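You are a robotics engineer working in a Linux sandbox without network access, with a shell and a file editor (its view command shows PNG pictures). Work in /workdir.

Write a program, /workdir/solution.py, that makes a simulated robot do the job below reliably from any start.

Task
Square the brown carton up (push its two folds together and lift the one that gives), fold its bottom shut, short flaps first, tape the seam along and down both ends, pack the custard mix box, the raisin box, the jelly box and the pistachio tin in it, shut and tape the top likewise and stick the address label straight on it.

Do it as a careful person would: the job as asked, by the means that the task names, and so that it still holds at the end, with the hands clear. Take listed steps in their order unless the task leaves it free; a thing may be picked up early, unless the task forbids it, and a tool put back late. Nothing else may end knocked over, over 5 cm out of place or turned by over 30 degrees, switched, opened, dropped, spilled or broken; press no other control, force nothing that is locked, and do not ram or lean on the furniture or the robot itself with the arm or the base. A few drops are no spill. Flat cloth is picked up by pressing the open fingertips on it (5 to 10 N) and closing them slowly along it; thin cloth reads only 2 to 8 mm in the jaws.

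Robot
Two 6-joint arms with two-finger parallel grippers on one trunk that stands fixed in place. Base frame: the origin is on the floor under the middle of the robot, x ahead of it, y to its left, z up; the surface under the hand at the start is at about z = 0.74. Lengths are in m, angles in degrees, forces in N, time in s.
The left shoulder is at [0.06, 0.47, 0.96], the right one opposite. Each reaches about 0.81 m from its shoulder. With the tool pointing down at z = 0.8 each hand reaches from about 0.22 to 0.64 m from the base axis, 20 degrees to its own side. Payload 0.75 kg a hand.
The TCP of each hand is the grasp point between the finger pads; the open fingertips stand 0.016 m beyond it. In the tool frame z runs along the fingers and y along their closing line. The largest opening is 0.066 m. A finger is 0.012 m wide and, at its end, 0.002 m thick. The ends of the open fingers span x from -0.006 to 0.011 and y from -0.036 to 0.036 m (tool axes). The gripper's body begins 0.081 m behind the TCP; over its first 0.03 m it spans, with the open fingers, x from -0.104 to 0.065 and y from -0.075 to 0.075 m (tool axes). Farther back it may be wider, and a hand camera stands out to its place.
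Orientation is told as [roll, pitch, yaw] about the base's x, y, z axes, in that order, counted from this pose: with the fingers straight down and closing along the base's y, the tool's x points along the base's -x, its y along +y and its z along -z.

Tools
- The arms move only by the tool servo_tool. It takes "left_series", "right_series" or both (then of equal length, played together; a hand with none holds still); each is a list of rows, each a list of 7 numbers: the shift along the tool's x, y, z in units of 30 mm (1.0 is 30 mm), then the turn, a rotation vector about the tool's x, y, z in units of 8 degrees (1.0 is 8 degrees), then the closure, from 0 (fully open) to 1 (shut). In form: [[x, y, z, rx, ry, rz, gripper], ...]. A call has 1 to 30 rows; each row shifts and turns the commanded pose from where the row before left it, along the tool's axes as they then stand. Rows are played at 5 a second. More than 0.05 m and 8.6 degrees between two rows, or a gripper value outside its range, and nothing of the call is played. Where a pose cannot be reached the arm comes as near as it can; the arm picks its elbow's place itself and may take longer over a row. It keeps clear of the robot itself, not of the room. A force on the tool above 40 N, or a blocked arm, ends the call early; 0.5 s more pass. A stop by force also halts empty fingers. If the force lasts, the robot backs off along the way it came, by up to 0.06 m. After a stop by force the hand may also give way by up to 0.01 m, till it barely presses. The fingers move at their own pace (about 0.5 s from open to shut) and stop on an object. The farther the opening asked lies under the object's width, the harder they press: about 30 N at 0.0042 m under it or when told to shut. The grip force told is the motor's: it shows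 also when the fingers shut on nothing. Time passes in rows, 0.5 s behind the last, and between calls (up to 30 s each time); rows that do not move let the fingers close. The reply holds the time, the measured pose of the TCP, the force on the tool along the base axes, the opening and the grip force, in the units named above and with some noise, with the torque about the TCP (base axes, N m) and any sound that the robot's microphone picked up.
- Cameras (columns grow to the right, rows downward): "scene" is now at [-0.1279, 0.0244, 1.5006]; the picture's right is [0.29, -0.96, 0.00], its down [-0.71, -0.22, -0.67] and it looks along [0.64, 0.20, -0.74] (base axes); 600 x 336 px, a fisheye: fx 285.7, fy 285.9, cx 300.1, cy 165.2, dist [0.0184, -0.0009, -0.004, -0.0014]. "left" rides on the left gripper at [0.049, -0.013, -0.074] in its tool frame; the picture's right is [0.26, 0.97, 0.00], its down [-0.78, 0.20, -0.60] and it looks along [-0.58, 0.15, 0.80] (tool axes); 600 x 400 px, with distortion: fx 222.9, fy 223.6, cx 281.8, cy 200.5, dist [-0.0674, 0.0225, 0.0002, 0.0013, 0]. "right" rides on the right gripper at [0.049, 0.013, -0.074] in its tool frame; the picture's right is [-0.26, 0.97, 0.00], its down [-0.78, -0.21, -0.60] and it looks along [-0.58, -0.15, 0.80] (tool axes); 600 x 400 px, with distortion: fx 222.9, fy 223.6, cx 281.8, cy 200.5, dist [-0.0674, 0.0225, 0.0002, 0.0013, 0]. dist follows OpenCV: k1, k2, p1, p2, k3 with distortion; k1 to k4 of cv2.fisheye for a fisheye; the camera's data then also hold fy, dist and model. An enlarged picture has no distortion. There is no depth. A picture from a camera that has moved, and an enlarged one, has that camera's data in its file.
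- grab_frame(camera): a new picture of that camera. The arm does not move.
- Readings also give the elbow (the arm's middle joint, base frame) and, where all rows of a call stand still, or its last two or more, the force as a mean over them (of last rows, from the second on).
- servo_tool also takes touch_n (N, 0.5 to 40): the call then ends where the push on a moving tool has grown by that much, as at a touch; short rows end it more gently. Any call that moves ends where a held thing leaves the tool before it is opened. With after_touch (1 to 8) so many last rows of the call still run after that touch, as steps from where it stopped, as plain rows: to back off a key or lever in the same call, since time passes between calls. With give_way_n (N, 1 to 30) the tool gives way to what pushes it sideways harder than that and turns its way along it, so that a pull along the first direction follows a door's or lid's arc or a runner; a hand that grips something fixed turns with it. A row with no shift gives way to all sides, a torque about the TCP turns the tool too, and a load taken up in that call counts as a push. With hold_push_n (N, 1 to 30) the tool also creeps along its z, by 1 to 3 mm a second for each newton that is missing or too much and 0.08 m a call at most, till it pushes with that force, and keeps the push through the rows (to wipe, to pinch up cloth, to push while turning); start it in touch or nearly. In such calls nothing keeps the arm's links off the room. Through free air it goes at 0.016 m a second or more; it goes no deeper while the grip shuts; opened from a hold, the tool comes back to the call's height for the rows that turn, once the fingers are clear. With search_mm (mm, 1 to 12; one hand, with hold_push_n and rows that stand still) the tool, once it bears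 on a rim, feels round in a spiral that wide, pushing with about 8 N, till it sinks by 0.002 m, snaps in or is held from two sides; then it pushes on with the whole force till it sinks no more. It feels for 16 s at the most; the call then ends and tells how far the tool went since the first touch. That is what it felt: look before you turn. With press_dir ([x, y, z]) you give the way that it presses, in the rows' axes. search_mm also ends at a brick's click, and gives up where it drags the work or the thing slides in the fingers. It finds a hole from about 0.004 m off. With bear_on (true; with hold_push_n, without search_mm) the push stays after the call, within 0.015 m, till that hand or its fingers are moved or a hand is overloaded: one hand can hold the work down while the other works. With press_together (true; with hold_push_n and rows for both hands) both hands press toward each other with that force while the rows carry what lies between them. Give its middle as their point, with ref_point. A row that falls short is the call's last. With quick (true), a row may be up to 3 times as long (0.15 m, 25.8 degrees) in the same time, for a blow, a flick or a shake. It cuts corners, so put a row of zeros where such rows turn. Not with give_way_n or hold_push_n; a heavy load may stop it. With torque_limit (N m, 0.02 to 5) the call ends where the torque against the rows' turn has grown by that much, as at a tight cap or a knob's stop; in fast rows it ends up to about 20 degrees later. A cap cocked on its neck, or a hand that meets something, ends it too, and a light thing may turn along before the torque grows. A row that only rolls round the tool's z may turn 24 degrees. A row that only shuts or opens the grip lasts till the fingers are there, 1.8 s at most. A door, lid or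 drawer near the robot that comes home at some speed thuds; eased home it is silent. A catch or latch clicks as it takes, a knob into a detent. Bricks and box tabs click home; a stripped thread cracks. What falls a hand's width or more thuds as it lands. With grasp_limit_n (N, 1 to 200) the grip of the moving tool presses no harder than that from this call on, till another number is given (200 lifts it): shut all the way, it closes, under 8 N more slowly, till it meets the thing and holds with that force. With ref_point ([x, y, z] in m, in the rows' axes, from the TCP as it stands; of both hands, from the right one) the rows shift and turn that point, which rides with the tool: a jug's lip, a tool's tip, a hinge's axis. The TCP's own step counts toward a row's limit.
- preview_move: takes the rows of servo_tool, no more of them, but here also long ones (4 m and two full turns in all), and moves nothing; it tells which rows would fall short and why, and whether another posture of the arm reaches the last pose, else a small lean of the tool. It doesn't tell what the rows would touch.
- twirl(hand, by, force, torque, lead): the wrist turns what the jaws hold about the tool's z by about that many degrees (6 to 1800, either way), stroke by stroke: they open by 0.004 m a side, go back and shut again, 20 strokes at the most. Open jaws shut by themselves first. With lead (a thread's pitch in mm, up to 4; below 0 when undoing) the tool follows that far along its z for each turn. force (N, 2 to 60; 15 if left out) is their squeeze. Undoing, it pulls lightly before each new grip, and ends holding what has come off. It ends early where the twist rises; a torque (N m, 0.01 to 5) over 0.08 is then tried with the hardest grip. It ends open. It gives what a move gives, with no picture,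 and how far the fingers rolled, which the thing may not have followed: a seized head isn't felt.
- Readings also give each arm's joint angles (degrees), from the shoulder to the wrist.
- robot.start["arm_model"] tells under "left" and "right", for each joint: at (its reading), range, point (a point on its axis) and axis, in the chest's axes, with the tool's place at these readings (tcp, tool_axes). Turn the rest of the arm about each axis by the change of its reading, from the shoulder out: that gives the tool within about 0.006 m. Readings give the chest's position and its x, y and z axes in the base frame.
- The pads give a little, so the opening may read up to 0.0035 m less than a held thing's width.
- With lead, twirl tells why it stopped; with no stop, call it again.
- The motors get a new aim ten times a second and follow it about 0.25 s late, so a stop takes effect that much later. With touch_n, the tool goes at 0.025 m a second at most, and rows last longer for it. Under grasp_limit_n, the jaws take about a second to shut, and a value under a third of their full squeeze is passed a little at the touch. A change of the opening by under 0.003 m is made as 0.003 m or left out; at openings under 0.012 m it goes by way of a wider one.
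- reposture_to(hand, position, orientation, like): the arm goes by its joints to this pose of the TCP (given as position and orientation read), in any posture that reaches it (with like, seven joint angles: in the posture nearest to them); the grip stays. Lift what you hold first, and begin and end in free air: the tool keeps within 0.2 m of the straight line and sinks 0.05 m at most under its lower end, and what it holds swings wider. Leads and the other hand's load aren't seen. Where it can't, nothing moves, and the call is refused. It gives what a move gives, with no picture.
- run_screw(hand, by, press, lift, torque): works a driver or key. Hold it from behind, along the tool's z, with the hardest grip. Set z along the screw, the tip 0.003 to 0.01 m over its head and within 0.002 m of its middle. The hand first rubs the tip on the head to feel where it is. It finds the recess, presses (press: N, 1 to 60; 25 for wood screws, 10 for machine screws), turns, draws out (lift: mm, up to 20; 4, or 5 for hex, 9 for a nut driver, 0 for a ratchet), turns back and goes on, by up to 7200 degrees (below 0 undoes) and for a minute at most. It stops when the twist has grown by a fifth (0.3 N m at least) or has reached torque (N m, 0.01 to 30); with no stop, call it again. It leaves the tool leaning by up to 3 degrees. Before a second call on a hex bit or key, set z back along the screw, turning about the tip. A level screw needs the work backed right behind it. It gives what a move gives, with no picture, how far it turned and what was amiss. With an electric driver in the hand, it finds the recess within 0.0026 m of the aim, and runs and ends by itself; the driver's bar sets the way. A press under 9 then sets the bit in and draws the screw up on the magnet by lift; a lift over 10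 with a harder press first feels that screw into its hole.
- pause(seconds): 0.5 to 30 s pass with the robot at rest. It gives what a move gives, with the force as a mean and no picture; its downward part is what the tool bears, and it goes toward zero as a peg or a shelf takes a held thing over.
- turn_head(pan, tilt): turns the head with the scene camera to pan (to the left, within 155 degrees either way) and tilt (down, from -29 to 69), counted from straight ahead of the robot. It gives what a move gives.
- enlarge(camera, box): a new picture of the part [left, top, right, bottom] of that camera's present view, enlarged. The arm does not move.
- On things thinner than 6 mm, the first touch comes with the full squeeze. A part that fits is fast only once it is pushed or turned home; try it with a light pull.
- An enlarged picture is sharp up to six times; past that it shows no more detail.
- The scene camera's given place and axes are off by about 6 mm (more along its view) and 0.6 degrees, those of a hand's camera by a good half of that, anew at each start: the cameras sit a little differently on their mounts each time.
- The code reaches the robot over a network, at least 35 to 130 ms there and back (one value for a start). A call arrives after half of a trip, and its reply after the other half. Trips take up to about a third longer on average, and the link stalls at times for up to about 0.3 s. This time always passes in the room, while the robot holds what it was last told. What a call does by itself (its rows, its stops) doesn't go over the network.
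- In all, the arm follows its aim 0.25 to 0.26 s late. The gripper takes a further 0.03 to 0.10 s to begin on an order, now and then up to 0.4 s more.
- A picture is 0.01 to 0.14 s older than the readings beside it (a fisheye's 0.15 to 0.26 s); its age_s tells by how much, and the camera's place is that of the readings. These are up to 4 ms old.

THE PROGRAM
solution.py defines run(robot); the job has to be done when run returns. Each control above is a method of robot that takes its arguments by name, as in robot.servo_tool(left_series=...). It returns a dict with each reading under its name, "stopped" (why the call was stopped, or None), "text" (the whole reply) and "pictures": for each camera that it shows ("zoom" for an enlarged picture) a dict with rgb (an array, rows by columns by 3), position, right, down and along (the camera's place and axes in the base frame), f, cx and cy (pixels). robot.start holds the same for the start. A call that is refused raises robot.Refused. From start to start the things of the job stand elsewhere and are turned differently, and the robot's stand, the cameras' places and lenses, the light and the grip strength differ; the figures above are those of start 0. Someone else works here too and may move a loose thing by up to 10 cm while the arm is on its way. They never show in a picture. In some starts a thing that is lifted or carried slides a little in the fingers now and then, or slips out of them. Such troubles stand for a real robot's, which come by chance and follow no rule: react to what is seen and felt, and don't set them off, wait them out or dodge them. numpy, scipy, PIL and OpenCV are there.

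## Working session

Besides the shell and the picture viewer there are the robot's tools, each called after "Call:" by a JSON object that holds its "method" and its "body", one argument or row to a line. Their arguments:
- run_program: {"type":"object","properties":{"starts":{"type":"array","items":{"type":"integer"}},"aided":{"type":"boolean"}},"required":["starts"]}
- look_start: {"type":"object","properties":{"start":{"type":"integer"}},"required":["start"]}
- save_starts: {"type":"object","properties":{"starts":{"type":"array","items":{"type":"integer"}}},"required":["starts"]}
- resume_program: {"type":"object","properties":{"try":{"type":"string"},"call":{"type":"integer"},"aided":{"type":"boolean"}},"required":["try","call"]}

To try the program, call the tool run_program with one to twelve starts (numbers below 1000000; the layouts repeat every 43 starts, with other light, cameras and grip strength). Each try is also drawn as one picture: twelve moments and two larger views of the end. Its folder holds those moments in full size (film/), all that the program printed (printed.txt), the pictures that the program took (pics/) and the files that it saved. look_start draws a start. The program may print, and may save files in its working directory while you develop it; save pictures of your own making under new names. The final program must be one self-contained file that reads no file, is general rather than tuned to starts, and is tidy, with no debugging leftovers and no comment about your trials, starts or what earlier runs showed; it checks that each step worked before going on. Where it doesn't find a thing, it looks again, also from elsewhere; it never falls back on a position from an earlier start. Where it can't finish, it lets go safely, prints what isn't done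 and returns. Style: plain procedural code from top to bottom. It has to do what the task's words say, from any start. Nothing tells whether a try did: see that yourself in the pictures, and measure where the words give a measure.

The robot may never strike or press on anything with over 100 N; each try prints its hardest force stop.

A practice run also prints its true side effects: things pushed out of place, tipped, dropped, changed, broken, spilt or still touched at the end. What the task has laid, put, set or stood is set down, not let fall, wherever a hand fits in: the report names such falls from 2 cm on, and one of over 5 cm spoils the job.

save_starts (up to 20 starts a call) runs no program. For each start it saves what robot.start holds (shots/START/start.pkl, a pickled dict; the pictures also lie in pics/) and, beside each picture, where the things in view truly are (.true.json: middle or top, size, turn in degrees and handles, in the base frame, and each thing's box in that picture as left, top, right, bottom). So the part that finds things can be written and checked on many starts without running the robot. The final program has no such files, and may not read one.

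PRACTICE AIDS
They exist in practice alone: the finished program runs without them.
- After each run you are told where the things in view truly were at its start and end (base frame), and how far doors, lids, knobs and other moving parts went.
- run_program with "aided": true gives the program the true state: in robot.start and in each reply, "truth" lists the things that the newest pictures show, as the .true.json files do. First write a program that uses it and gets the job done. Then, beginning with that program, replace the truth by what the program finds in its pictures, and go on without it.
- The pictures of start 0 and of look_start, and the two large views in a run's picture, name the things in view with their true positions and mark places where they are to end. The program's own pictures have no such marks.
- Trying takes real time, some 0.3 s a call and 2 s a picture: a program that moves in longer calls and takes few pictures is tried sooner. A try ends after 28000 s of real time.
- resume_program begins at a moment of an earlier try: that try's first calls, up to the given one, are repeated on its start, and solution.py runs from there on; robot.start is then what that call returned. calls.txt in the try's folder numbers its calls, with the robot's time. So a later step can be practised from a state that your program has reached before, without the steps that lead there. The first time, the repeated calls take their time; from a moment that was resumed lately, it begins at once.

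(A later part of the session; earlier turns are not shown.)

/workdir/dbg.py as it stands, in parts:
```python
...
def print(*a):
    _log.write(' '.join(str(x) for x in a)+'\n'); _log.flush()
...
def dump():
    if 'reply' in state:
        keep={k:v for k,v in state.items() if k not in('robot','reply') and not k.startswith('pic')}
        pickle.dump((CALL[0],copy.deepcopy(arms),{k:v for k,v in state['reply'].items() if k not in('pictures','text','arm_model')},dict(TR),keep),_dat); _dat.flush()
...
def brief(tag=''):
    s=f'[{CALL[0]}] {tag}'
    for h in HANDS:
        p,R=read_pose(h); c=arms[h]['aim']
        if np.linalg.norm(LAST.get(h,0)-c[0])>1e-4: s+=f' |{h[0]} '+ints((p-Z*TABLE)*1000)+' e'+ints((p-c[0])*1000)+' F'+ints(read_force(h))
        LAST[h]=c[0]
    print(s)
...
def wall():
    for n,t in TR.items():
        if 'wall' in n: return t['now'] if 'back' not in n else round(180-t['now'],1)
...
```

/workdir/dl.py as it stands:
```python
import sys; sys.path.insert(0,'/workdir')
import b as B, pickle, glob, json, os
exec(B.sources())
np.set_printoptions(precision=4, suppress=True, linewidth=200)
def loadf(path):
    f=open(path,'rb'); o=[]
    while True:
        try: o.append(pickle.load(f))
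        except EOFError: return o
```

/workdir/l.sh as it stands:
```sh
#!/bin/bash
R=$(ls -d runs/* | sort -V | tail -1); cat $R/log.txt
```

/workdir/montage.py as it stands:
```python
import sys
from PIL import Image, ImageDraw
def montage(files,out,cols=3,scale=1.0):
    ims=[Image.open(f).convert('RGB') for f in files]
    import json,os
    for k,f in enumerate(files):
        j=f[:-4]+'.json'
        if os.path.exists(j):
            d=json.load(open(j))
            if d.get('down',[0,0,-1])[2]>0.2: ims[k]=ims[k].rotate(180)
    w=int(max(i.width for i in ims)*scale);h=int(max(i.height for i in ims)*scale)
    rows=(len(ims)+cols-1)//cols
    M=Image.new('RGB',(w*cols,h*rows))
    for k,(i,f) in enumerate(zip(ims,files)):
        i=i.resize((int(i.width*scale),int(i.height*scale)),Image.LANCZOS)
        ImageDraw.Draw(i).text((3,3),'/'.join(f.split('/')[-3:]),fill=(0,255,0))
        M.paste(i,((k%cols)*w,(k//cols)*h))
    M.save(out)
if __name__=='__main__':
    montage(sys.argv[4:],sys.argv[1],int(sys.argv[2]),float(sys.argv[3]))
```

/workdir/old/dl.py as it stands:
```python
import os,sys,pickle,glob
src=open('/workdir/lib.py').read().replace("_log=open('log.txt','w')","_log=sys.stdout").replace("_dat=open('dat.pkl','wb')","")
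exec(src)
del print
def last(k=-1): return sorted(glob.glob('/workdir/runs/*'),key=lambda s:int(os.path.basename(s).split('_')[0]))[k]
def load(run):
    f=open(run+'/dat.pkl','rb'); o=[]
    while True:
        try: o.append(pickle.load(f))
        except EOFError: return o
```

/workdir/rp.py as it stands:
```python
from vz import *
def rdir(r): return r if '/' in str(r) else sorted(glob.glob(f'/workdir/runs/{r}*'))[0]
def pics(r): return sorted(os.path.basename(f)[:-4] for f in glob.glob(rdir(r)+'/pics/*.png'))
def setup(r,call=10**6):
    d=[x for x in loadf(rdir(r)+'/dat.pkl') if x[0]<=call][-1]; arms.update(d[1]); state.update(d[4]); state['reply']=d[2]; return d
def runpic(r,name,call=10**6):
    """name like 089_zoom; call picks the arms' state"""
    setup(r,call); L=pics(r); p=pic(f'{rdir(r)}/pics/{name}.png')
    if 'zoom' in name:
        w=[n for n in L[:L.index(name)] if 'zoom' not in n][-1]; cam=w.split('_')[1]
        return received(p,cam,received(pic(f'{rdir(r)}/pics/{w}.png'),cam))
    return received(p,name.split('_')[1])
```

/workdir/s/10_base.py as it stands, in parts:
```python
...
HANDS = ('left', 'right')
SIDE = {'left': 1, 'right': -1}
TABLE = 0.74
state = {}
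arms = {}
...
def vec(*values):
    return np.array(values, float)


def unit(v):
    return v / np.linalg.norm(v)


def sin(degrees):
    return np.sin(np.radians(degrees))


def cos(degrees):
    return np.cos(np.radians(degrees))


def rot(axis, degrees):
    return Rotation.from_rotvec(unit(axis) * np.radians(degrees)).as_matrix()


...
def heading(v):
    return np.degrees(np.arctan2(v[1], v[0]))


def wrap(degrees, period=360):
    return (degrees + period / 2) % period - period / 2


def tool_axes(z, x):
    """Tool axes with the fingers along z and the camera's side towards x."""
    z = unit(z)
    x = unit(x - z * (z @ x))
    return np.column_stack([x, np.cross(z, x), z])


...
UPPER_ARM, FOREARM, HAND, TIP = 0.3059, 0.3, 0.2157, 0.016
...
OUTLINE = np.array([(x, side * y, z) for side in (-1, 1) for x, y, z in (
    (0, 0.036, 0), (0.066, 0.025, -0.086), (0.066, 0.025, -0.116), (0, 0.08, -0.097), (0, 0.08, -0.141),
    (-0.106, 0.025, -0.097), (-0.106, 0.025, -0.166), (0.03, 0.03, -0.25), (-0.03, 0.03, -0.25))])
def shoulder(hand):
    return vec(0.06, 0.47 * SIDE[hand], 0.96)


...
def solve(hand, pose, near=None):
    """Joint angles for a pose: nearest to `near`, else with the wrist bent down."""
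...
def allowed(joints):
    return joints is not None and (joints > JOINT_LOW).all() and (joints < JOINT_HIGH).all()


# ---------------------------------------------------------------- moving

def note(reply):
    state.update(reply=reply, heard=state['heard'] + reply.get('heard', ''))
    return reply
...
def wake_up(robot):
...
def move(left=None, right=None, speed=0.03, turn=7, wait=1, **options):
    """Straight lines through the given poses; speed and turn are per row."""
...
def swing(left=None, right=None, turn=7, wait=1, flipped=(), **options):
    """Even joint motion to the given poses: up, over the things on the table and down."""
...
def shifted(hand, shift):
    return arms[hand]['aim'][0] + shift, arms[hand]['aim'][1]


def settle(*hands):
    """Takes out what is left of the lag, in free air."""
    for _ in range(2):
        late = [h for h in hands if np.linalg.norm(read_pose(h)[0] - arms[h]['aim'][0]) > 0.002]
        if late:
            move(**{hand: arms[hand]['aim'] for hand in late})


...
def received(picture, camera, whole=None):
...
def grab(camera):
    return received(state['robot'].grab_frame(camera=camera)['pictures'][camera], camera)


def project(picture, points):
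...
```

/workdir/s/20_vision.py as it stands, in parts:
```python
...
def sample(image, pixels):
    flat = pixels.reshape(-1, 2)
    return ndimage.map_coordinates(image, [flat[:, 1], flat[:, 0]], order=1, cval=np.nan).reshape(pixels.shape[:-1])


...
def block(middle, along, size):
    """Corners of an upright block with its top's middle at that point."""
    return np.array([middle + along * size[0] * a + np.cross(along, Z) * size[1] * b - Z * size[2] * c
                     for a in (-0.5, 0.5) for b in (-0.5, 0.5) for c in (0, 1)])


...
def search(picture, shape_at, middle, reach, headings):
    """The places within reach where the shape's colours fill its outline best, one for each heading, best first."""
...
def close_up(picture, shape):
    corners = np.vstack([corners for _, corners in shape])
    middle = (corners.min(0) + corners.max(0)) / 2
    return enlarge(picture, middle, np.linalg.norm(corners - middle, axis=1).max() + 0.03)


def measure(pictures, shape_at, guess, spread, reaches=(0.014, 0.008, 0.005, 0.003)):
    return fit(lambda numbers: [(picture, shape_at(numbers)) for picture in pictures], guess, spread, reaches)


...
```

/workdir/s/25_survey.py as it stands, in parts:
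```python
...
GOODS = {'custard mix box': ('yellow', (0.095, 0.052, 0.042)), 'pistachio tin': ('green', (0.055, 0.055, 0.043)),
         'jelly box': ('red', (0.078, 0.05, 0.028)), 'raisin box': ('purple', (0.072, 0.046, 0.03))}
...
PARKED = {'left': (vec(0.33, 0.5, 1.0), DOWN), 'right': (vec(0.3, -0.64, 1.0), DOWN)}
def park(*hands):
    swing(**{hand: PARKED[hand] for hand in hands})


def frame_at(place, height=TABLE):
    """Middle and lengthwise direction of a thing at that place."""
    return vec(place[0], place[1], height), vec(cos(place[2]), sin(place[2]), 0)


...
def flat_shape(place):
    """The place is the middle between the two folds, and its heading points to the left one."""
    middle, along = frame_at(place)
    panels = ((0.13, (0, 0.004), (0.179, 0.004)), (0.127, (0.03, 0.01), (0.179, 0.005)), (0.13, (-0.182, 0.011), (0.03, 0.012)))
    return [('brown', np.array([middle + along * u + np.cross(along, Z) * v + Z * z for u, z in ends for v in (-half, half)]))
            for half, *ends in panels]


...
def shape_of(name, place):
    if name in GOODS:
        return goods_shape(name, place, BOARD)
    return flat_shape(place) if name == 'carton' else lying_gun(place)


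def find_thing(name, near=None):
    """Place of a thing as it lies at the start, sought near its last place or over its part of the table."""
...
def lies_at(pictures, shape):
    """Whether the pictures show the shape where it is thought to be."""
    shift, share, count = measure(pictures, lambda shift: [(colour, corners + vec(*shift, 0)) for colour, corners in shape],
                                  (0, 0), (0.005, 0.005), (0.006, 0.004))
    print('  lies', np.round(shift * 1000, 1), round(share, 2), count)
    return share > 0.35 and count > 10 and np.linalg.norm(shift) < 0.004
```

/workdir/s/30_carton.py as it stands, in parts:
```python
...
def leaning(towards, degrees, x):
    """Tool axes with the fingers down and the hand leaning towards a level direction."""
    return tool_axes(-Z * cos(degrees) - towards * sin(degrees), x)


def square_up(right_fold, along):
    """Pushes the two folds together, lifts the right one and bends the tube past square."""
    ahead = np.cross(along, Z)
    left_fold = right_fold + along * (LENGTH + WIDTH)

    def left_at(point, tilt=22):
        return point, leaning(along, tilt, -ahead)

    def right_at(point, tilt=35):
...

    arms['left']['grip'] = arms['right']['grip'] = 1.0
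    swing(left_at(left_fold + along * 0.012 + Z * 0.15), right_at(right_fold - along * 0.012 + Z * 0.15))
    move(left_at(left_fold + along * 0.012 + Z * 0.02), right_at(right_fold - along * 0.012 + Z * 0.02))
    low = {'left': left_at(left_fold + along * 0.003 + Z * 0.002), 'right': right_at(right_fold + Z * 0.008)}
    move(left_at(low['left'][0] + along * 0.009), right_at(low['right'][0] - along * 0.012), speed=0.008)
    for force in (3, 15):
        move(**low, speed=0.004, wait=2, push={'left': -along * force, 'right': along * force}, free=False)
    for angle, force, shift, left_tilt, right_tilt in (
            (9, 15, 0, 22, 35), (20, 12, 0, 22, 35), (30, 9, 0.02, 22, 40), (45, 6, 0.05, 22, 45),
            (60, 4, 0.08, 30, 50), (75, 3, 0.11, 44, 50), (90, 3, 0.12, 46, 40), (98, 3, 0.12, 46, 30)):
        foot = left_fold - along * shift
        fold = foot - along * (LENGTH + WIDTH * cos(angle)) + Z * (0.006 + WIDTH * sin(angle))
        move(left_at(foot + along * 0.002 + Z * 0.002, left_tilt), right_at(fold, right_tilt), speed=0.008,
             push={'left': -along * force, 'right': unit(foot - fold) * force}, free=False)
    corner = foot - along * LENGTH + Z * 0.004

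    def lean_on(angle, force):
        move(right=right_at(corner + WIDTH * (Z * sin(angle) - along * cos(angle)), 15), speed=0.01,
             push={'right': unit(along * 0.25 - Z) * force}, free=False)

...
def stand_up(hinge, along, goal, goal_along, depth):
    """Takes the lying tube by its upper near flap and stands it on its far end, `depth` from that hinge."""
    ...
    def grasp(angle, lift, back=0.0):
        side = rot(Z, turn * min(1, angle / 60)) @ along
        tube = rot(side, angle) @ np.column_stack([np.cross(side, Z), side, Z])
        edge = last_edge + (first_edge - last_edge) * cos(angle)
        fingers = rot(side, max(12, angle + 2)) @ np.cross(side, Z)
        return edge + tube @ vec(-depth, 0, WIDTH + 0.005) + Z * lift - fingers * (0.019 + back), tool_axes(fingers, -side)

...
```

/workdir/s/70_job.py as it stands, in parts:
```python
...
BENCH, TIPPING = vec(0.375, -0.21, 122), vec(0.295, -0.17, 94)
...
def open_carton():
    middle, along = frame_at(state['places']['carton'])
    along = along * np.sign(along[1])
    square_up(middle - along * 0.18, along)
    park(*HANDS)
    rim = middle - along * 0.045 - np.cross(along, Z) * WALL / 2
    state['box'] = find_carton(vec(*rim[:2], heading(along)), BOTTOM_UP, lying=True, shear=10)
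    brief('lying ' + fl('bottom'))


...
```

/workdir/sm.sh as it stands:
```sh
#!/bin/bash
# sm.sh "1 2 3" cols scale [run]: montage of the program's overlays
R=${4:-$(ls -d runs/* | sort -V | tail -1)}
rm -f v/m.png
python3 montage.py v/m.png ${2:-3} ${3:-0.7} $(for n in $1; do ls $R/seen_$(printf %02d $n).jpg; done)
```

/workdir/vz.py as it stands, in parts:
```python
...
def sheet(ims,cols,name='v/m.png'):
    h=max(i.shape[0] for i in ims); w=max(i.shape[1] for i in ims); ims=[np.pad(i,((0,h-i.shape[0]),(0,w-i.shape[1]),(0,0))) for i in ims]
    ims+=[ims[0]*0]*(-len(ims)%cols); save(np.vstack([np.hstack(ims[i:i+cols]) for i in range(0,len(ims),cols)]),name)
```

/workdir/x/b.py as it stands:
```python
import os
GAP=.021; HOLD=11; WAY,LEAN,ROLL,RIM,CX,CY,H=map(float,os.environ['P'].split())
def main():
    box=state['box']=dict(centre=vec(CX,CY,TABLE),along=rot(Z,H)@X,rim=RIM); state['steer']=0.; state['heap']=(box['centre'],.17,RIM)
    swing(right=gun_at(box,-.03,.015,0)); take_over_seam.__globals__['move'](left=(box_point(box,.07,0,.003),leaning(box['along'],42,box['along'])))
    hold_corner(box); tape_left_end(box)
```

```bash
cd /workdir; ./l.sh | cut -c1-150 | grep -E "true=" | sed 's/ L[0-9,-]* / /' | cut -c1-110; ./l.sh | grep -E "CAL|lies" | cut -c1-400
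```

```text
[140] hang true=-206,-9,29 dR=-4,-1,0 c=381,-220
[143] -0.122 -0.046 rip -125,-3,-47 true=-121,-5,-50 dR=0,0,1 c=381,-220
[144] -0.122 -0.046  -122,-1,-45 true=-121,-2,-53 dR=1,0,2 c=381,-220
[145] -0.122 -0.025 rip -119,-2,-27 true=-121,-6,-37 dR=0,0,3 c=381,-220
[146] -0.122 0 rip -119,-1,-1 true=-120,-4,-12 dR=0,0,3 c=381,-220
[147] -0.118 0.016 rip -98,3,23 true=-94,-1,18 dR=0,0,1 c=381,-220
[148] -0.112 0.028  -106,-1,30 true=-103,-9,25 dR=-4,-1,1 c=381,-220
[149] -0.1 0.026  -99,0,27 true=-96,-16,23 dR=-9,-3,1 c=381,-220
[150] -0.1 0.015  -103,-2,17 true=-97,-7,14 dR=-2,-1,0 c=381,-220
[151] -0.07 0.015 rip -67,-1,16 true=-59,-4,14 dR=-1,0,-1 c=381,-220
[152] -0.03 0.015 rip -25,-3,17 true=-17,-10,15 dR=-3,-1,-1 c=381,-220
[157] 0.02 0.015 rip, rip, rip 21,2,18 true=27,-4,15 dR=-2,-1,0 c=381,-220
[158] 0.06 0.015 rip, rip 61,3,16 true=63,-4,14 dR=-1,-1,1 c=381,-220
[159] 0.085 0.015 rip, rip 89,2,15 true=90,-3,15 dR=-1,-1,1 c=381,-220
[160] 0.108 0.012  120,0,2 true=123,-8,-1 dR=-1,-2,0 c=381,-220
[161] 0.124 -0.004  134,1,-10 true=137,-6,-13 dR=0,-1,0 c=381,-220
[162] 0.126 -0.012  132,3,-12 true=135,-4,-16 dR=0,-1,0 c=381,-220
[163] 0.122 -0.012 rip 113,0,-10 true=121,-7,-20 dR=-1,-1,-3 c=382,-220
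[164] 0.122 -0.05 rip 111,-1,-41 true=120,-5,-53 dR=-1,0,-4 c=382,-220
[165] 0.122 -0.041999999999999996  106,1,-37 true=122,-4,-49 dR=-1,0,-5 c=382,-220
[166] 0.122 -0.041999999999999996  108,1,-37 true=124,-4,-47 dR=-2,0,-4 c=382,-220
[167] 0.122 -0.041999999999999996 snap 111,0,-37 true=128,-4,-46 dR=-1,0,-4 c=382,-220
[168] 0.145 -0.032  151,-2,-29 true=168,-8,-40 dR=-1,-1,-4 c=382,-220
[420] hang true=-201,-11,31 dR=2,0,0 c=380,-213
[424] -0.122 -0.046  -126,-1,-46 true=-121,-22,-50 dR=-1,-1,1 c=380,-213
[425] -0.122 -0.046 rip -123,-1,-45 true=-121,-19,-52 dR=0,0,2 c=380,-213
[426] -0.122 -0.025 rip -122,-1,-26 true=-121,-24,-33 dR=-1,-1,3 c=380,-213
[427] -0.122 0 rip -122,0,0 true=-120,-18,-8 dR=0,0,3 c=380,-213
[428] -0.118 0.016 rip -102,1,21 true=-99,-19,16 dR=-1,-1,2 c=380,-213
[429] -0.112 0.028  -110,0,30 true=-108,-16,25 dR=2,0,2 c=380,-213
[430] -0.1 0.026  -103,2,28 true=-100,-29,26 dR=-7,-2,1 c=380,-213
[431] -0.1 0.015  -109,-5,13 true=-102,-23,11 dR=0,0,0 c=380,-213
[432] -0.07 0.015 rip -72,-2,13 true=-66,-21,12 dR=-1,-1,0 c=380,-213
[433] -0.03 0.015 rip -31,-2,13 true=-25,-18,11 dR=0,0,0 c=380,-213
[438] 0.02 0.015 rip, rip, rip 20,4,14 true=27,-11,12 dR=1,0,0 c=380,-213
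[439] 0.06 0.015 rip, rip 61,4,14 true=68,-11,11 dR=0,0,0 c=380,-213
[440] 0.085 0.015 rip, rip 87,6,14 true=91,-8,11 dR=0,0,0 c=380,-213
[441] 0.108 0.012  115,4,8 true=118,-11,7 dR=0,-1,1 c=380,-213
[442] 0.124 -0.004  128,4,-5 true=132,-10,-6 dR=-1,-1,1 c=380,-213
[443] 0.126 -0.012  128,3,-7 true=131,-12,-10 dR=0,-1,0 c=380,-213
[444] 0.122 -0.012 rip 109,0,-7 true=121,-15,-18 dR=0,-1,-4 c=380,-213
[445] 0.122 -0.05 rip, rip 108,1,-38 true=122,-12,-51 dR=0,-1,-5 c=380,-213
[446] 0.122 -0.041999999999999996 snap, rip, snap, rip 103,0,-35 true=123,-14,-47 dR=-1,-1,-6 c=380,-213
[447] 0.145 -0.032  145,0,-29 true=164,-13,-40 dR=-1,-1,-5 c=380,-213
  lies [0.1 0. ] 1.0 83
  lies [0.5 0.1] 0.9 37
  lies [0.2 0. ] 1.0 69
  lies [0.5 0.1] 1.0 54
  lies [-0.  -0.3] 0.46 209
  lies [ 0.  -0.1] 0.73 82
CAL 0.8259839650145773 {'left': array([-0.0022, -0.0037, -0.0532,  0.051 ,  0.0134, -2.9735]), 'right': array([-0.4505, -0.0604,  0.2275,  1.4361, -0.736 ,  1.8155])} {'left': array([-0.0024, -0.0041, -0.0047, -0.0756, -0.0324,  0.0657]), 'right': array([ 0.0009,  0.0011, -0.0041, -0.1413,  0.2259,  0.152 ]), 'scene': array([-0.0039, -0.0026, -0.0052,  0.3864,  0.0026, -0.1555])}
  lies [-0.3 -0.3] 0.77 71
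  lies [ 0.2 -0.3] 0.8 78
  lies [ 0.4 -0.1] 1.0 59
  lies [-7.6 -3.3] 0.57 13
```

View /workdir/runs/076_start19/film.png

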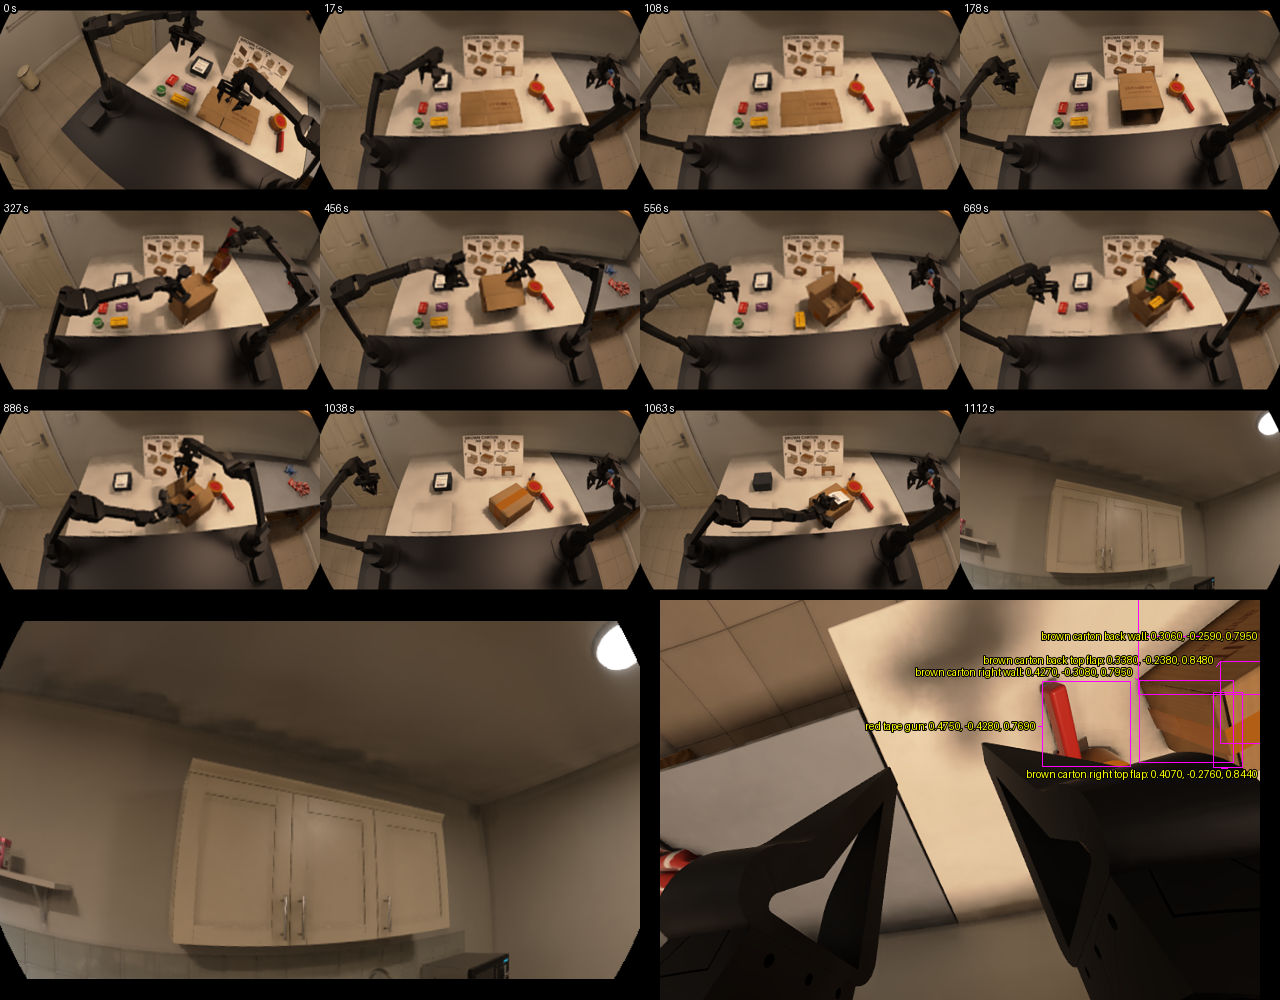

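```bash
cd /workdir; ./sm.sh "13 14 16 40" 4 0.55
```

```text
(no output)
```

View /workdir/v/m.png

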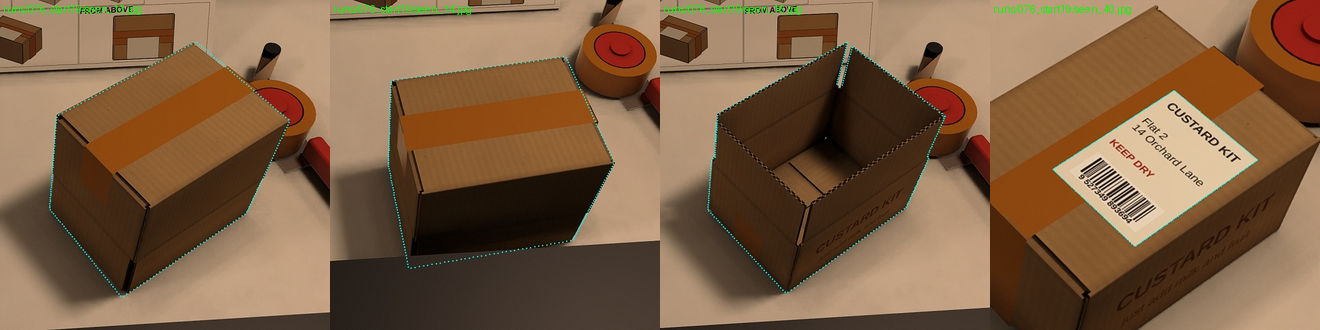

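```bash
cd /workdir; cat > lay.py <<'E'
from dl import *
import json
def layout(n):
    T={}
    for f in glob.glob(f'/workdir/shots/{n}/pics/*.true.json'): T.update({t['name']:t for t in json.load(open(f))['things']})
    P={}
    if 'brown carton' in T:
        t=T['brown carton']; a=-vec(cos(t['yaw']),sin(t['yaw'])); P['carton']=vec(*(vec(*t['centre'][:2])-a*.075),heading(a))
    for g in GOODS:
        if g in T: P[g]=vec(*T[g]['centre'][:2],T[g]['yaw'])
    if 'red tape gun' in T: P['tape gun']=vec(*T['red tape gun']['centre'][:2],T['red tape gun']['yaw'])
    t=T['address label']; h=t['yaw']+90; P['label']=vec(*(vec(*t['centre'][:2])-.057*vec(cos(h),sin(h))),h)
    for k,g in (('leaf','carton leaflet'),('board','goods board')):
        if g in T: P[k]=vec(*T[g]['centre'][:2],T[g]['yaw'])
    return P
if __name__=='__main__':
    for n in map(int,sys.argv[1:]):
        P=layout(n); print(n,' '.join(f"{k[:4]} {v[0]*1000:.0f},{v[1]*1000:.0f},{v[2]:.0f}" for k,v in P.items() if k not in GOODS))
E
python3 lay.py $(seq 0 19); python3 -c "
import json
for f in ['shots/19/pics/000_scene.true.json','shots/2/pics/000_scene.true.json']:
  print([(t['name'],t.get('size')) for t in json.load(open(f))['things'] if 'board' in t['name'] or 'leaf' in t['name']])"
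```

```text
0 labe 500,120,-4 boar 373,160,-88
1 cart 399,-195,92 labe 543,190,-32 boar 398,200,-90
2 labe 591,-160,1
3 cart 441,-208,82 labe 606,113,-34 boar 398,150,-90
4 cart 411,-209,96 labe 571,95,4 boar 388,131,-95
5 cart 433,-212,106 labe 538,117,11 boar 398,187,-106
6 cart 395,-119,101 labe 558,113,-7 boar 367,248,110
7 cart 388,-249,82 labe 584,71,-8 boar 424,163,-108
8 cart 486,-104,104 labe 593,192,15 boar 430,269,60
9 cart 401,-248,89 labe 572,82,-26 boar 383,139,-94
10 cart 417,-156,71 labe 515,150,0 boar 348,200,-90
11 labe 517,48,20 boar 348,150,-90
12 cart 416,-152,84 labe 488,134,7 boar 358,227,-98
13 labe 575,223,-7 boar 370,233,-89
14 labe 567,247,-24 boar 374,275,-172
15 cart 391,-238,114 labe 539,15,1 boar 366,128,-97
16 cart 386,-128,86 labe 565,119,11 boar 359,247,83
17 cart 425,-102,109 labe 554,134,31 boar 384,232,-91
18 labe 468,181,9 boar 358,260,-91
19 cart 397,-100,90 labe 515,200,0 boar 348,250,-90
[('goods board', [0.24, 0.21, 0.01])]
[]
```

```bash
cd /workdir; python3 montage.py v/m.png 2 1.0 $(for n in 2 14 18 8; do ls shots/$n/pics/000_scene.png; done); python3 - <<'E'
import json
for n in (2,14,18,0,13,11):
  print(n,[(t['name'][:22],t.get('centre',t.get('top'))[:2],t.get('yaw')) for t in json.load(open(f'shots/{n}/pics/000_scene.true.json'))['things'] if 'flap' not in t['name'] and 'label' not in t['name']])
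E
```

```text
2 [('custard mix box', [0.329, -0.092], -97.0), ('brown carton inside', [0.38, -0.312], -97.0), ('raisin box', [0.436, -0.116], -97.0), ('jelly box', [0.457, 0.002], -13.0), ('pistachio tin', [0.351, 0.031], -100.0), ('brown carton back wall', [0.408, -0.466], None), ('brown carton left wall', [0.43, -0.288], None)]
14 [('custard mix box', [0.311, 0.326], -169.0), ('brown carton inside', [0.351, -0.057], 7.0), ('raisin box', [0.321, 0.217], -169.0), ('jelly box', [0.44, 0.234], -85.0), ('pistachio tin', [0.434, 0.344], -172.0), ('brown carton left wall', [0.315, -0.014], None), ('goods board', [0.374, 0.275], -172.0), ('brown carton back wall', [0.494, 0.007], None)]
18 [('custard mix box', [0.297, 0.206], -88.0), ('brown carton inside', [0.259, -0.037], -101.0), ('raisin box', [0.407, 0.199], -88.0), ('jelly box', [0.409, 0.319], -4.0), ('pistachio tin', [0.299, 0.331], -91.0), ('brown carton left wall', [0.311, -0.017], None), ('goods board', [0.358, 0.26], -91.0), ('brown carton back wall', [0.277, -0.193], None)]
0 [('custard mix box', [0.314, 0.103], -85.0), ('brown carton inside', [0.299, -0.126], -94.0), ('raisin box', [0.425, 0.102], -85.0), ('jelly box', [0.421, 0.222], -1.0), ('pistachio tin', [0.31, 0.228], -88.0), ('brown carton left wall', [0.348, -0.099], None), ('goods board', [0.373, 0.16], -88.0), ('brown carton back wall', [0.336, -0.279], None)]
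13 [('custard mix box', [0.311, 0.177], -86.0), ('brown carton inside', [0.348, -0.043], -76.0), ('raisin box', [0.421, 0.174], -86.0), ('jelly box', [0.419, 0.294], -2.0), ('pistachio tin', [0.309, 0.302], -89.0), ('goods board', [0.37, 0.233], -89.0), ('brown carton left wall', [0.386, -0.002], None), ('brown carton back wall', [0.429, -0.177], None)]
11 [('custard mix box', [0.288, 0.095], -87.0), ('brown carton inside', [0.406, -0.123], -104.0), ('raisin box', [0.398, 0.09], -87.0), ('jelly box', [0.398, 0.21], -3.0), ('pistachio tin', [0.288, 0.22], -90.0), ('brown carton back wall', [0.417, -0.28], None), ('brown carton left wall', [0.459, -0.105], None), ('goods board', [0.348, 0.15], -90.0)]
```

View /workdir/v/m.png

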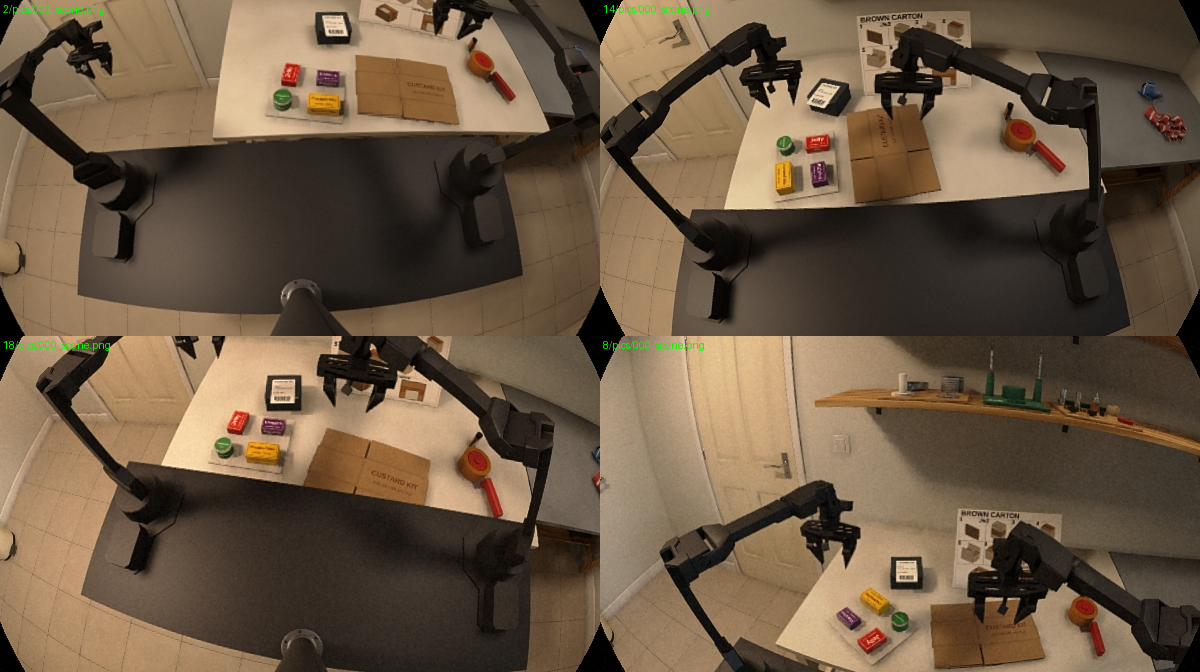

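```bash
cd /workdir; cat > t.py <<'E'
from rp import *
from lay import layout
import dl
out={}
for k in range(20):
    wake_up(type('R',(),{'start':pickle.load(open(f'shots/{k}/start.pkl','rb'))}))
    p=received(state['reply']['pictures']['scene'],'scene'); P=layout(k)
    T={t['name']:t for t in json.load(open(f'shots/{k}/pics/000_scene.true.json'))['things']}
    if 'carton' not in P:
        a,b=vec(*T['brown carton left wall']['centre'][:2]),vec(*T['brown carton back wall']['centre'][:2]); u=unit(a-b); P['carton']=vec(*(a-u*.105),heading(u))
    s,g=search(p,lying_gun,vec(.45,-.55,0),.3,range(0,360,10))[0]
    g,sh,c=measure([p],lying_gun,g,(.01,.01,5)); P['tape gun']=g; P['gs']=(round(s,2),round(sh,2))
    if 'board' not in P: P['board']=vec(.393,-.045,-100)
    out[k]=P; print(k,P['gs'],' '.join(f"{n[:4]} {v[0]*1000:.0f},{v[1]*1000:.0f},{v[2]:.0f}" for n,v in P.items() if n in('carton','tape gun')))
pickle.dump(out,open('layouts.pkl','wb'))
ims=[]
for k,P in out.items():
    im=np.full((150,330,3),255,np.uint8); px=lambda c:np.round(np.c_[(.5-c[:,1])*240,(.78-c[:,0])*240]).astype(np.int32)
    def poly(c,col): cv2.fillConvexPoly(im,cv2.convexHull(px(c)),col)
    poly(block(*frame_at(P['board']),(.24,.21,0)),(220,220,220))
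    for n in (*GOODS,'carton','tape gun'):
        if n in P:
            for c,cs in shape_of(n,P[n]): poly(cs,{'brown':(170,120,70),'red':(255,0,0),'orange':(255,150,0),'yellow':(230,220,0),'green':(0,180,0),'purple':(130,0,160)}[c])
    e,u=frame_at(P['label']); poly(block(e+u*.083,u,(.118,.12,0)),(0,0,0))
    cv2.polylines(im,[px(block(*frame_at(BENCH),(.216,.156,0))[[0,2,6,4]])],True,(0,0,255)); cv2.line(im,(0,142),(330,142),(0,0,0)); cv2.putText(im,str(k),(300,20),0,.6,(0,0,0)); im[:,-1]=0; im[0]=0; ims.append(im)
sheet(ims,4)
E
python3 t.py
```

```text
0 (np.float32(0.68), 0.95) cart 341,-204,86 tape 492,-557,-3
1 (np.float32(0.7), 0.94) cart 399,-195,92 tape 524,-507,7
2 (np.float32(0.71), 0.88) cart 417,-392,83 tape 517,-752,21
3 (np.float32(0.71), 0.97) cart 441,-208,82 tape 458,-605,19
4 (np.float32(0.69), 0.97) cart 411,-209,96 tape 509,-526,32
5 (np.float32(0.67), 0.86) cart 433,-212,106 tape 474,-563,-2
6 (np.float32(0.7), 0.96) cart 395,-119,101 tape 451,-537,0
7 (np.float32(0.72), 1.0) cart 388,-249,82 tape 449,-559,0
8 (np.float32(0.67), 0.95) cart 486,-104,104 tape 574,-476,3
9 (np.float32(0.69), 0.94) cart 401,-248,89 tape 463,-589,355
10 (np.float32(0.73), 0.98) cart 417,-156,71 tape 468,-499,10
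11 (np.float32(0.68), 0.95) cart 434,-207,77 tape 476,-550,33
12 (np.float32(0.69), 0.93) cart 416,-152,84 tape 448,-521,350
13 (np.float32(0.66), 0.97) cart 411,-104,104 tape 507,-467,353
14 (np.float32(0.69), 0.96) cart 419,-2,-173 tape 410,-478,31
15 (np.float32(0.67), 0.98) cart 391,-238,114 tape 402,-624,2
16 (np.float32(0.72), 0.98) cart 386,-128,86 tape 478,-546,7
17 (np.float32(0.65), 0.91) cart 425,-102,109 tape 500,-391,-2
18 (np.float32(0.67), 0.96) cart 291,-120,79 tape 366,-494,16
19 (np.float32(0.7), 0.93) cart 397,-100,90 tape 461,-438,10
```

View /workdir/v/m.png

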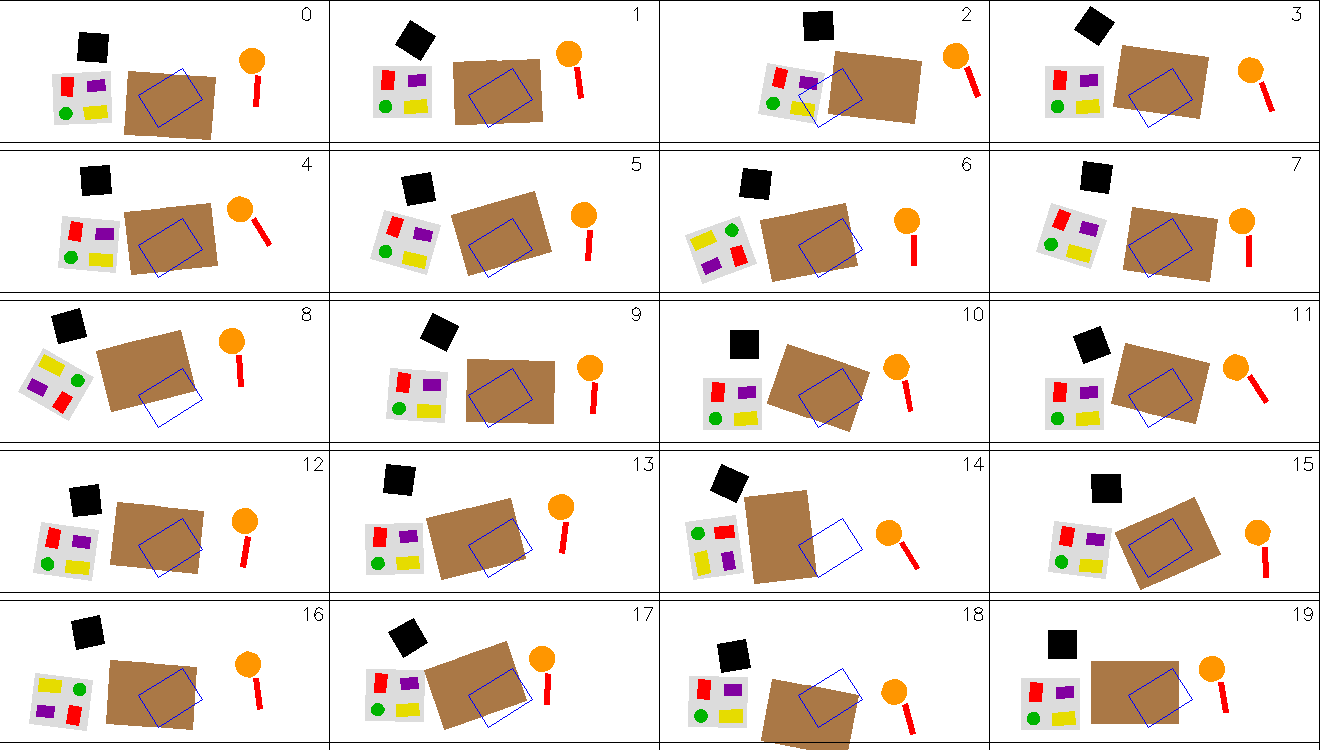

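```bash
cd /workdir; python3 - <<'E'
s=open('s/30_carton.py').read()
s=s.replace("def square_up(right_fold, along):","def square_up(right_fold, along, travel):")
s=s.replace("""    for angle, force, shift, left_tilt, right_tilt in (
            (9, 15, 0, 22, 35), (20, 12, 0, 22, 35), (30, 9, 0.02, 22, 40), (45, 6, 0.05, 22, 45),
            (60, 4, 0.08, 30, 50), (75, 3, 0.11, 44, 50), (90, 3, 0.12, 46, 40), (98, 3, 0.12, 46, 30)):
        foot = left_fold - along * shift
""","""    for angle, force, share, left_tilt, right_tilt in (
            (9, 15, 0, 22, 35), (20, 12, 0, 22, 35), (30, 9, 0.15, 22, 40), (45, 6, 0.4, 22, 45),
            (60, 4, 0.65, 30, 50), (75, 3, 0.9, 44, 50), (90, 3, 1, 46, 40), (98, 3, 1, 46, 30)):
        foot = left_fold - along * travel * share
""")
open('s/30_carton.py','w').write(s)
E
cat > sweep.py <<'E'
from dl import *
import dl
class Bad(Exception): pass
worst={}
def fake_play(paths,free=True,push=None,**o):
    for h,path in paths.items():
        q=arms[h]['joints']
        for pose in path:
            q=solve(h,pose,q)
            if not allowed(q): raise Bad(h[0]+('R' if q is None else 'L')+tag[0])
            P=pose[0]+OUTLINE@pose[1].T
            if ((P[:,0]<.19)&(P[:,2]<.845)).any(): raise Bad('pl'+tag[0])
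            d=np.linalg.norm(pose[0]-HAND*pose[1][:,2]-shoulder(h))
            if d>.595: raise Bad(h[0]+'r'+tag[0])
        arms[h].update(aim=path[-1],joints=q)
    return True
tag=['']
G=dl.__dict__
G.update(play=fake_play,pause=lambda s:None,jaws=lambda **k:None,brief=lambda s='':None,read_gap=lambda h:0,read_joints=lambda h:arms[h]['joints'],read_pose=lambda h:arms[h]['aim'])
def reset():
    wake_up(type('R',(),{'start':pickle.load(open('shots/19/start.pkl','rb'))})) if not arms else None
    for h in HANDS: arms[h].update(aim=PARKED[h],joints=solve(h,PARKED[h]))
def attempt(place,end):
    reset(); m,u=frame_at(place); travel=max(0,(m+u*.18)[1]-end)/u[1]
    try:
        tag[0]='1'; square_up(m-u*.18,u,travel); reset(); tag[0]='2'
        stand_up(m+u*(.075-travel)-np.cross(u,Z)*.053,u,*frame_at(BENCH),.181)
    except Bad as e: return str(e)
    except RuntimeError as e: return str(e)[4]+'X'+tag[0]
    return '.'
if __name__=='__main__':
  state['reply']=pickle.load(open('shots/19/start.pkl','rb'))
  for h in HANDS: arms[h]={'grip':0,'load':np.zeros((1,3)),'offset':np.zeros(6)}
  state['heap']=(np.zeros(3),0,0)
  for x in (.33,.36,.39,.42,.45):
    for y in (-.1,-.17,-.21,-.25):
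        print(x,y,' | '.join(' '.join(f"{attempt(vec(x,y,h),e):3}" for e in (0.03,0,-.03,-.06)) for h in (72,80,90,100,110)))
E
python3 sweep.py
```

```text
0.33 -0.1 pl1 pl1 pl1 pl1 | pl2 pl2 pl2 pl2 | pl2 pl2 pl2 pl2 | pl2 pl2 pl2 pl2 | pl1 pl1 pl1 pl1
0.33 -0.17 pl1 pl1 pl1 pl1 | pl2 pl2 pl2 pl2 | pl2 pl2 pl2 pl2 | pl2 pl2 pl2 pl2 | pl1 pl1 pl1 pl1
0.33 -0.21 pl1 pl1 pl1 pl1 | pl2 pl2 pl2 pl2 | pl2 pl2 pl2 pl2 | pl2 pl2 pl2 pl2 | pl1 pl1 pl1 pl1
0.33 -0.25 lr1 lr1 lr1 lr1 | pl2 pl2 pl2 pl2 | pl2 pl2 pl2 pl2 | pl2 pl2 pl2 pl2 | pl1 pl1 pl1 pl1
0.36 -0.1 pl2 pl2 pl2 pl2 | pl2 pl2 pl2 pl2 | pl2 pl2 pl2 pl2 | pl2 pl2 pl2 pl2 | pl2 pl2 pl2 .  
0.36 -0.17 .   .   pl2 pl2 | pl2 pl2 pl2 pl2 | pl2 pl2 pl2 pl2 | pl2 pl2 pl2 pl2 | pl2 pl2 pl2 pl2
0.36 -0.21 .   .   .   pl2 | pl2 pl2 pl2 pl2 | pl2 pl2 pl2 pl2 | pl2 pl2 pl2 pl2 | pl2 pl2 pl2 pl2
0.36 -0.25 lX1 lX1 lX1 lX1 | pl2 pl2 pl2 pl2 | pl2 pl2 pl2 pl2 | pl2 pl2 pl2 pl2 | pl2 pl2 pl2 pl2
0.39 -0.1 .   .   .   pl2 | .   .   .   pl2 | .   .   .   .   | .   .   .   .   | .   .   .   .  
0.39 -0.17 .   .   .   .   | .   .   .   .   | .   .   .   .   | pl2 pl2 .   .   | pl2 pl2 .   .  
0.39 -0.21 lX1 lX1 lX1 lX1 | .   .   .   .   | .   .   .   .   | pl2 pl2 pl2 pl2 | pl2 pl2 pl2 pl2
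0.39 -0.25 lX1 lX1 lX1 lX1 | lX1 lX1 lX1 lX1 | .   .   .   .   | pl2 pl2 pl2 pl2 | pl2 pl2 pl2 pl2
0.42 -0.1 .   .   .   .   | .   .   .   .   | .   .   .   .   | .   .   .   .   | .   .   .   .  
0.42 -0.17 lr1 lr1 lr1 lr1 | .   .   .   .   | .   .   .   .   | .   .   .   .   | .   .   .   .  
0.42 -0.21 lX1 lX1 lX1 lX1 | .   .   .   lL1 | .   .   .   .   | .   .   .   .   | .   .   .   .  
0.42 -0.25 lX1 lX1 lX1 lX1 | lX1 lX1 lX1 lX1 | .   .   .   .   | .   .   .   .   | .   .   .   .  
0.45 -0.1 .   .   lL1 lL1 | .   .   .   .   | .   .   .   .   | .   .   .   .   | .   .   .   .  
0.45 -0.17 lX1 lX1 lX1 lX1 | .   .   .   lL1 | .   .   .   .   | .   .   .   .   | .   .   .   .  
0.45 -0.21 lX1 lX1 lX1 lX1 | lX1 lX1 lX1 lX1 | .   .   .   .   | .   .   .   .   | .   .   .   .  
0.45 -0.25 lX1 lX1 lX1 lX1 | lX1 lX1 lX1 lX1 | lX1 lX1 lX1 lX1 | .   .   .   .   | .   .   .   .  
```

```bash
cd /workdir; python3 - <<'E'
s=open('s/10_base.py').read()
s=s.replace('''

# ---------------------------------------------------------------- moving
''','''

def in_reach(hand, point, axes):
    """The pose, with the hand leaning towards its shoulder as far as it takes to reach the point."""
    back = shoulder(hand) - point
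    for lean in range(46):
        leant = rot(np.cross(back, axes[:, 2]), lean) @ axes
        if np.linalg.norm(back + leant[:, 2] * HAND) < 0.582:
            break
    return point, leant


# ---------------------------------------------------------------- moving
''')
open('s/10_base.py','w').write(s)
s=open('s/30_carton.py').read()
a=s.index("def square_up(")
s=s[:a]+'''def find_flat(near):
    """Place of the flat carton, with its heading pointing away from the printed wall."""
    place = find_thing('carton', near)
    picture = close_up(grab('scene'), flat_shape(place))
    middle, along = frame_at(place, TABLE + 0.008)
    u, v = np.meshgrid(np.arange(0.05, 0.15, 0.001), np.arange(-0.035, 0.035, 0.001))
    walls = [sample(picture['value'], project(picture, middle + side * along * u[..., None] + np.cross(along, Z) * v[..., None]))
             for side in (-1, 1)]
    ink = [np.nanmean(np.abs(np.diff(np.log(wall + 0.02)))) for wall in walls]
    print('ink', np.round(ink, 4))
    place = place + vec(0, 0, 180 * (ink[1] > ink[0]))
    return measure([picture], flat_shape, place, (0.01, 0.01, 5))[0]


def carry_flat(place, goal):
    """Takes the flat carton between the fingertips, by two opposite edges, and slides it towards the goal."""
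    turn = wrap(goal[2] - place[2])
    quarters = np.round((90 - np.clip(turn / 2, -40, 40) - place[2]) / 90)
    first, half = wrap(place[2] + 90 * quarters), 0.13 if quarters % 2 else 0.18
    turn = np.clip(first + turn, 42, 138) - first
    shift = np.append(goal[:2] - place[:2], turn)
    aside = np.clip(0.27 - place[0] + half * abs(cos(first)) + 0.03, 0, 0.07)

    def hands(share, out=0.0, up=0.0, force=0.0):
        middle, across = frame_at(vec(*place[:2], first) + shift * share, TABLE + 0.002 + up)
        ahead = np.cross(across, Z)
        poses = {hand: in_reach(hand, middle + ahead * aside + across * SIDE[hand] * (half + 0.002 + out), tool_axes(-Z, -ahead))
                 for hand in HANDS}
        return dict(poses, push={hand: (-across * SIDE[hand] - Z * 0.3) * force for hand in HANDS})

    arms['left']['grip'] = arms['right']['grip'] = 1.0
    swing(**hands(0, 0.012, 0.14))
    move(**hands(0, 0.012, 0.025), speed=0.02)
    settle(*HANDS)
    if lies_at([close_up(grab('scene'), flat_shape(place))], flat_shape(place)):
        move(**hands(0, 0.012), speed=0.008, free=False)
        for share in np.linspace(0, 1, 2 + int(abs(turn) / 15)):
            move(**hands(share, force=6), speed=0.008, turn=3, free=False)
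            brief(f'carry {share:.1f} {T("back wall")["centre"]} {T("inside")["yaw"]}')
        move(**hands(1, 0.012), speed=0.006, free=False)
    move(shifted('left', Z * 0.14), shifted('right', Z * 0.14), speed=0.02)


def lay_ready():
    """Brings the flat carton to where both hands can work on it, clear of the goods. Gives its place."""
    edge = min(shape_of(name, state['places'][name])[0][1][:, 1].min() for name in GOODS)
    goal, place = vec(0.405, min(-0.1, edge - 0.26), 92), state['places']['carton']
    for _ in range(7):
        place = find_flat(place)
        off = place - goal
        print('flat', place, 'goal', goal)
        if abs(off[0]) < 0.03 and -0.04 < off[1] < 0.008 and abs(wrap(off[2])) < 11:
            return place
        carry_flat(place, goal)
        park(*HANDS)
        place = goal
    raise RuntimeError('the flat carton cannot be brought into place')


'''+s[a:]
s=s.replace("def square_up(right_fold, along, travel):","def square_up(right_fold, along):").replace("along * travel * share","along * 0.12 * share")
s=s.replace("        return point, leaning(along, tilt, -ahead)\n","        return in_reach('left', point, leaning(along, tilt, -ahead))\n")
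s=s.replace("max(12, angle + 2)","max(18, angle + 2)")
open('s/30_carton.py','w').write(s)
s=open('s/70_job.py').read()
s=s.replace("""    middle, along = frame_at(state['places']['carton'])
    along = along * np.sign(along[1])
""","""    middle, along = frame_at(lay_ready())
""")
open('s/70_job.py','w').write(s)
E
cat > t.py <<'E'
from sweep import *
state['reply']=pickle.load(open('shots/19/start.pkl','rb'))
for h in HANDS: arms[h]={'grip':0,'load':np.zeros((1,3)),'offset':np.zeros(6)}
state['heap']=(np.zeros(3),0,0)
LAY=pickle.load(open('layouts.pkl','rb'))
G.update(lies_at=lambda *a:True,close_up=lambda *a:None,grab=lambda c:None,settle=lambda *a:None,T=lambda n:{'centre':0,'yaw':0})
LAY[20]=dict(LAY[19],carton=vec(.4,-.1,270));LAY[21]=dict(LAY[19],carton=vec(.4,-.1,0))
for k,P in LAY.items():
    edge=min(shape_of(n,P[n])[0][1][:,1].min() for n in GOODS); goal=vec(.405,min(-.1,edge-.26),92); place=P['carton']; out=''
    try:
        for i in range(4):
            off=place-goal
            if abs(off[0])<.03 and -.04<off[1]<.008 and abs(wrap(off[2]))<11: break
            reset(); tag[0]='c'; carry_flat(place,goal); l,r=arms['left']['aim'][0],arms['right']['aim'][0]; h=heading(l-r)
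            turn=wrap(goal[2]-place[2]); q=np.round((90-np.clip(turn/2,-40,40)-place[2])/90); place=vec(*goal[:2],wrap(h-90*q)); out+=f' carry->{place[2]:.0f}'
        m,u=frame_at(place); reset(); tag[0]='1'; square_up(m-u*.18,u); reset(); tag[0]='2'; stand_up(m-u*.045-np.cross(u,Z)*.053,u,*frame_at(BENCH),.181)
    except (Bad,RuntimeError) as e: out+=' BAD '+str(e)
    print(k,np.round(goal[1],3),out)
E
python3 t.py
```

```text
0 -0.206  BAD lrc
1 -0.163 
2 -0.414  BAD the left hand cannot reach [ 0.441 -0.2    0.882]
3 -0.213  BAD lrc
4 -0.23  carry->92 BAD lL1
5 -0.185  carry->92
6 -0.121 
7 -0.21  BAD lL1
8 -0.108  carry->92
9 -0.22  BAD lL1
10 -0.163  carry->92
11 -0.213  BAD lrc
12 -0.136 
13 -0.132  carry->92
14 -0.1  carry->132 carry->92
15 -0.235  carry->92 BAD lL1
16 -0.116 
17 -0.13  carry->92
18 -0.102  carry->92
19 -0.113  carry->92
20 -0.113  carry->-138 carry->132 carry->92
21 -0.113  carry->48 carry->92
```

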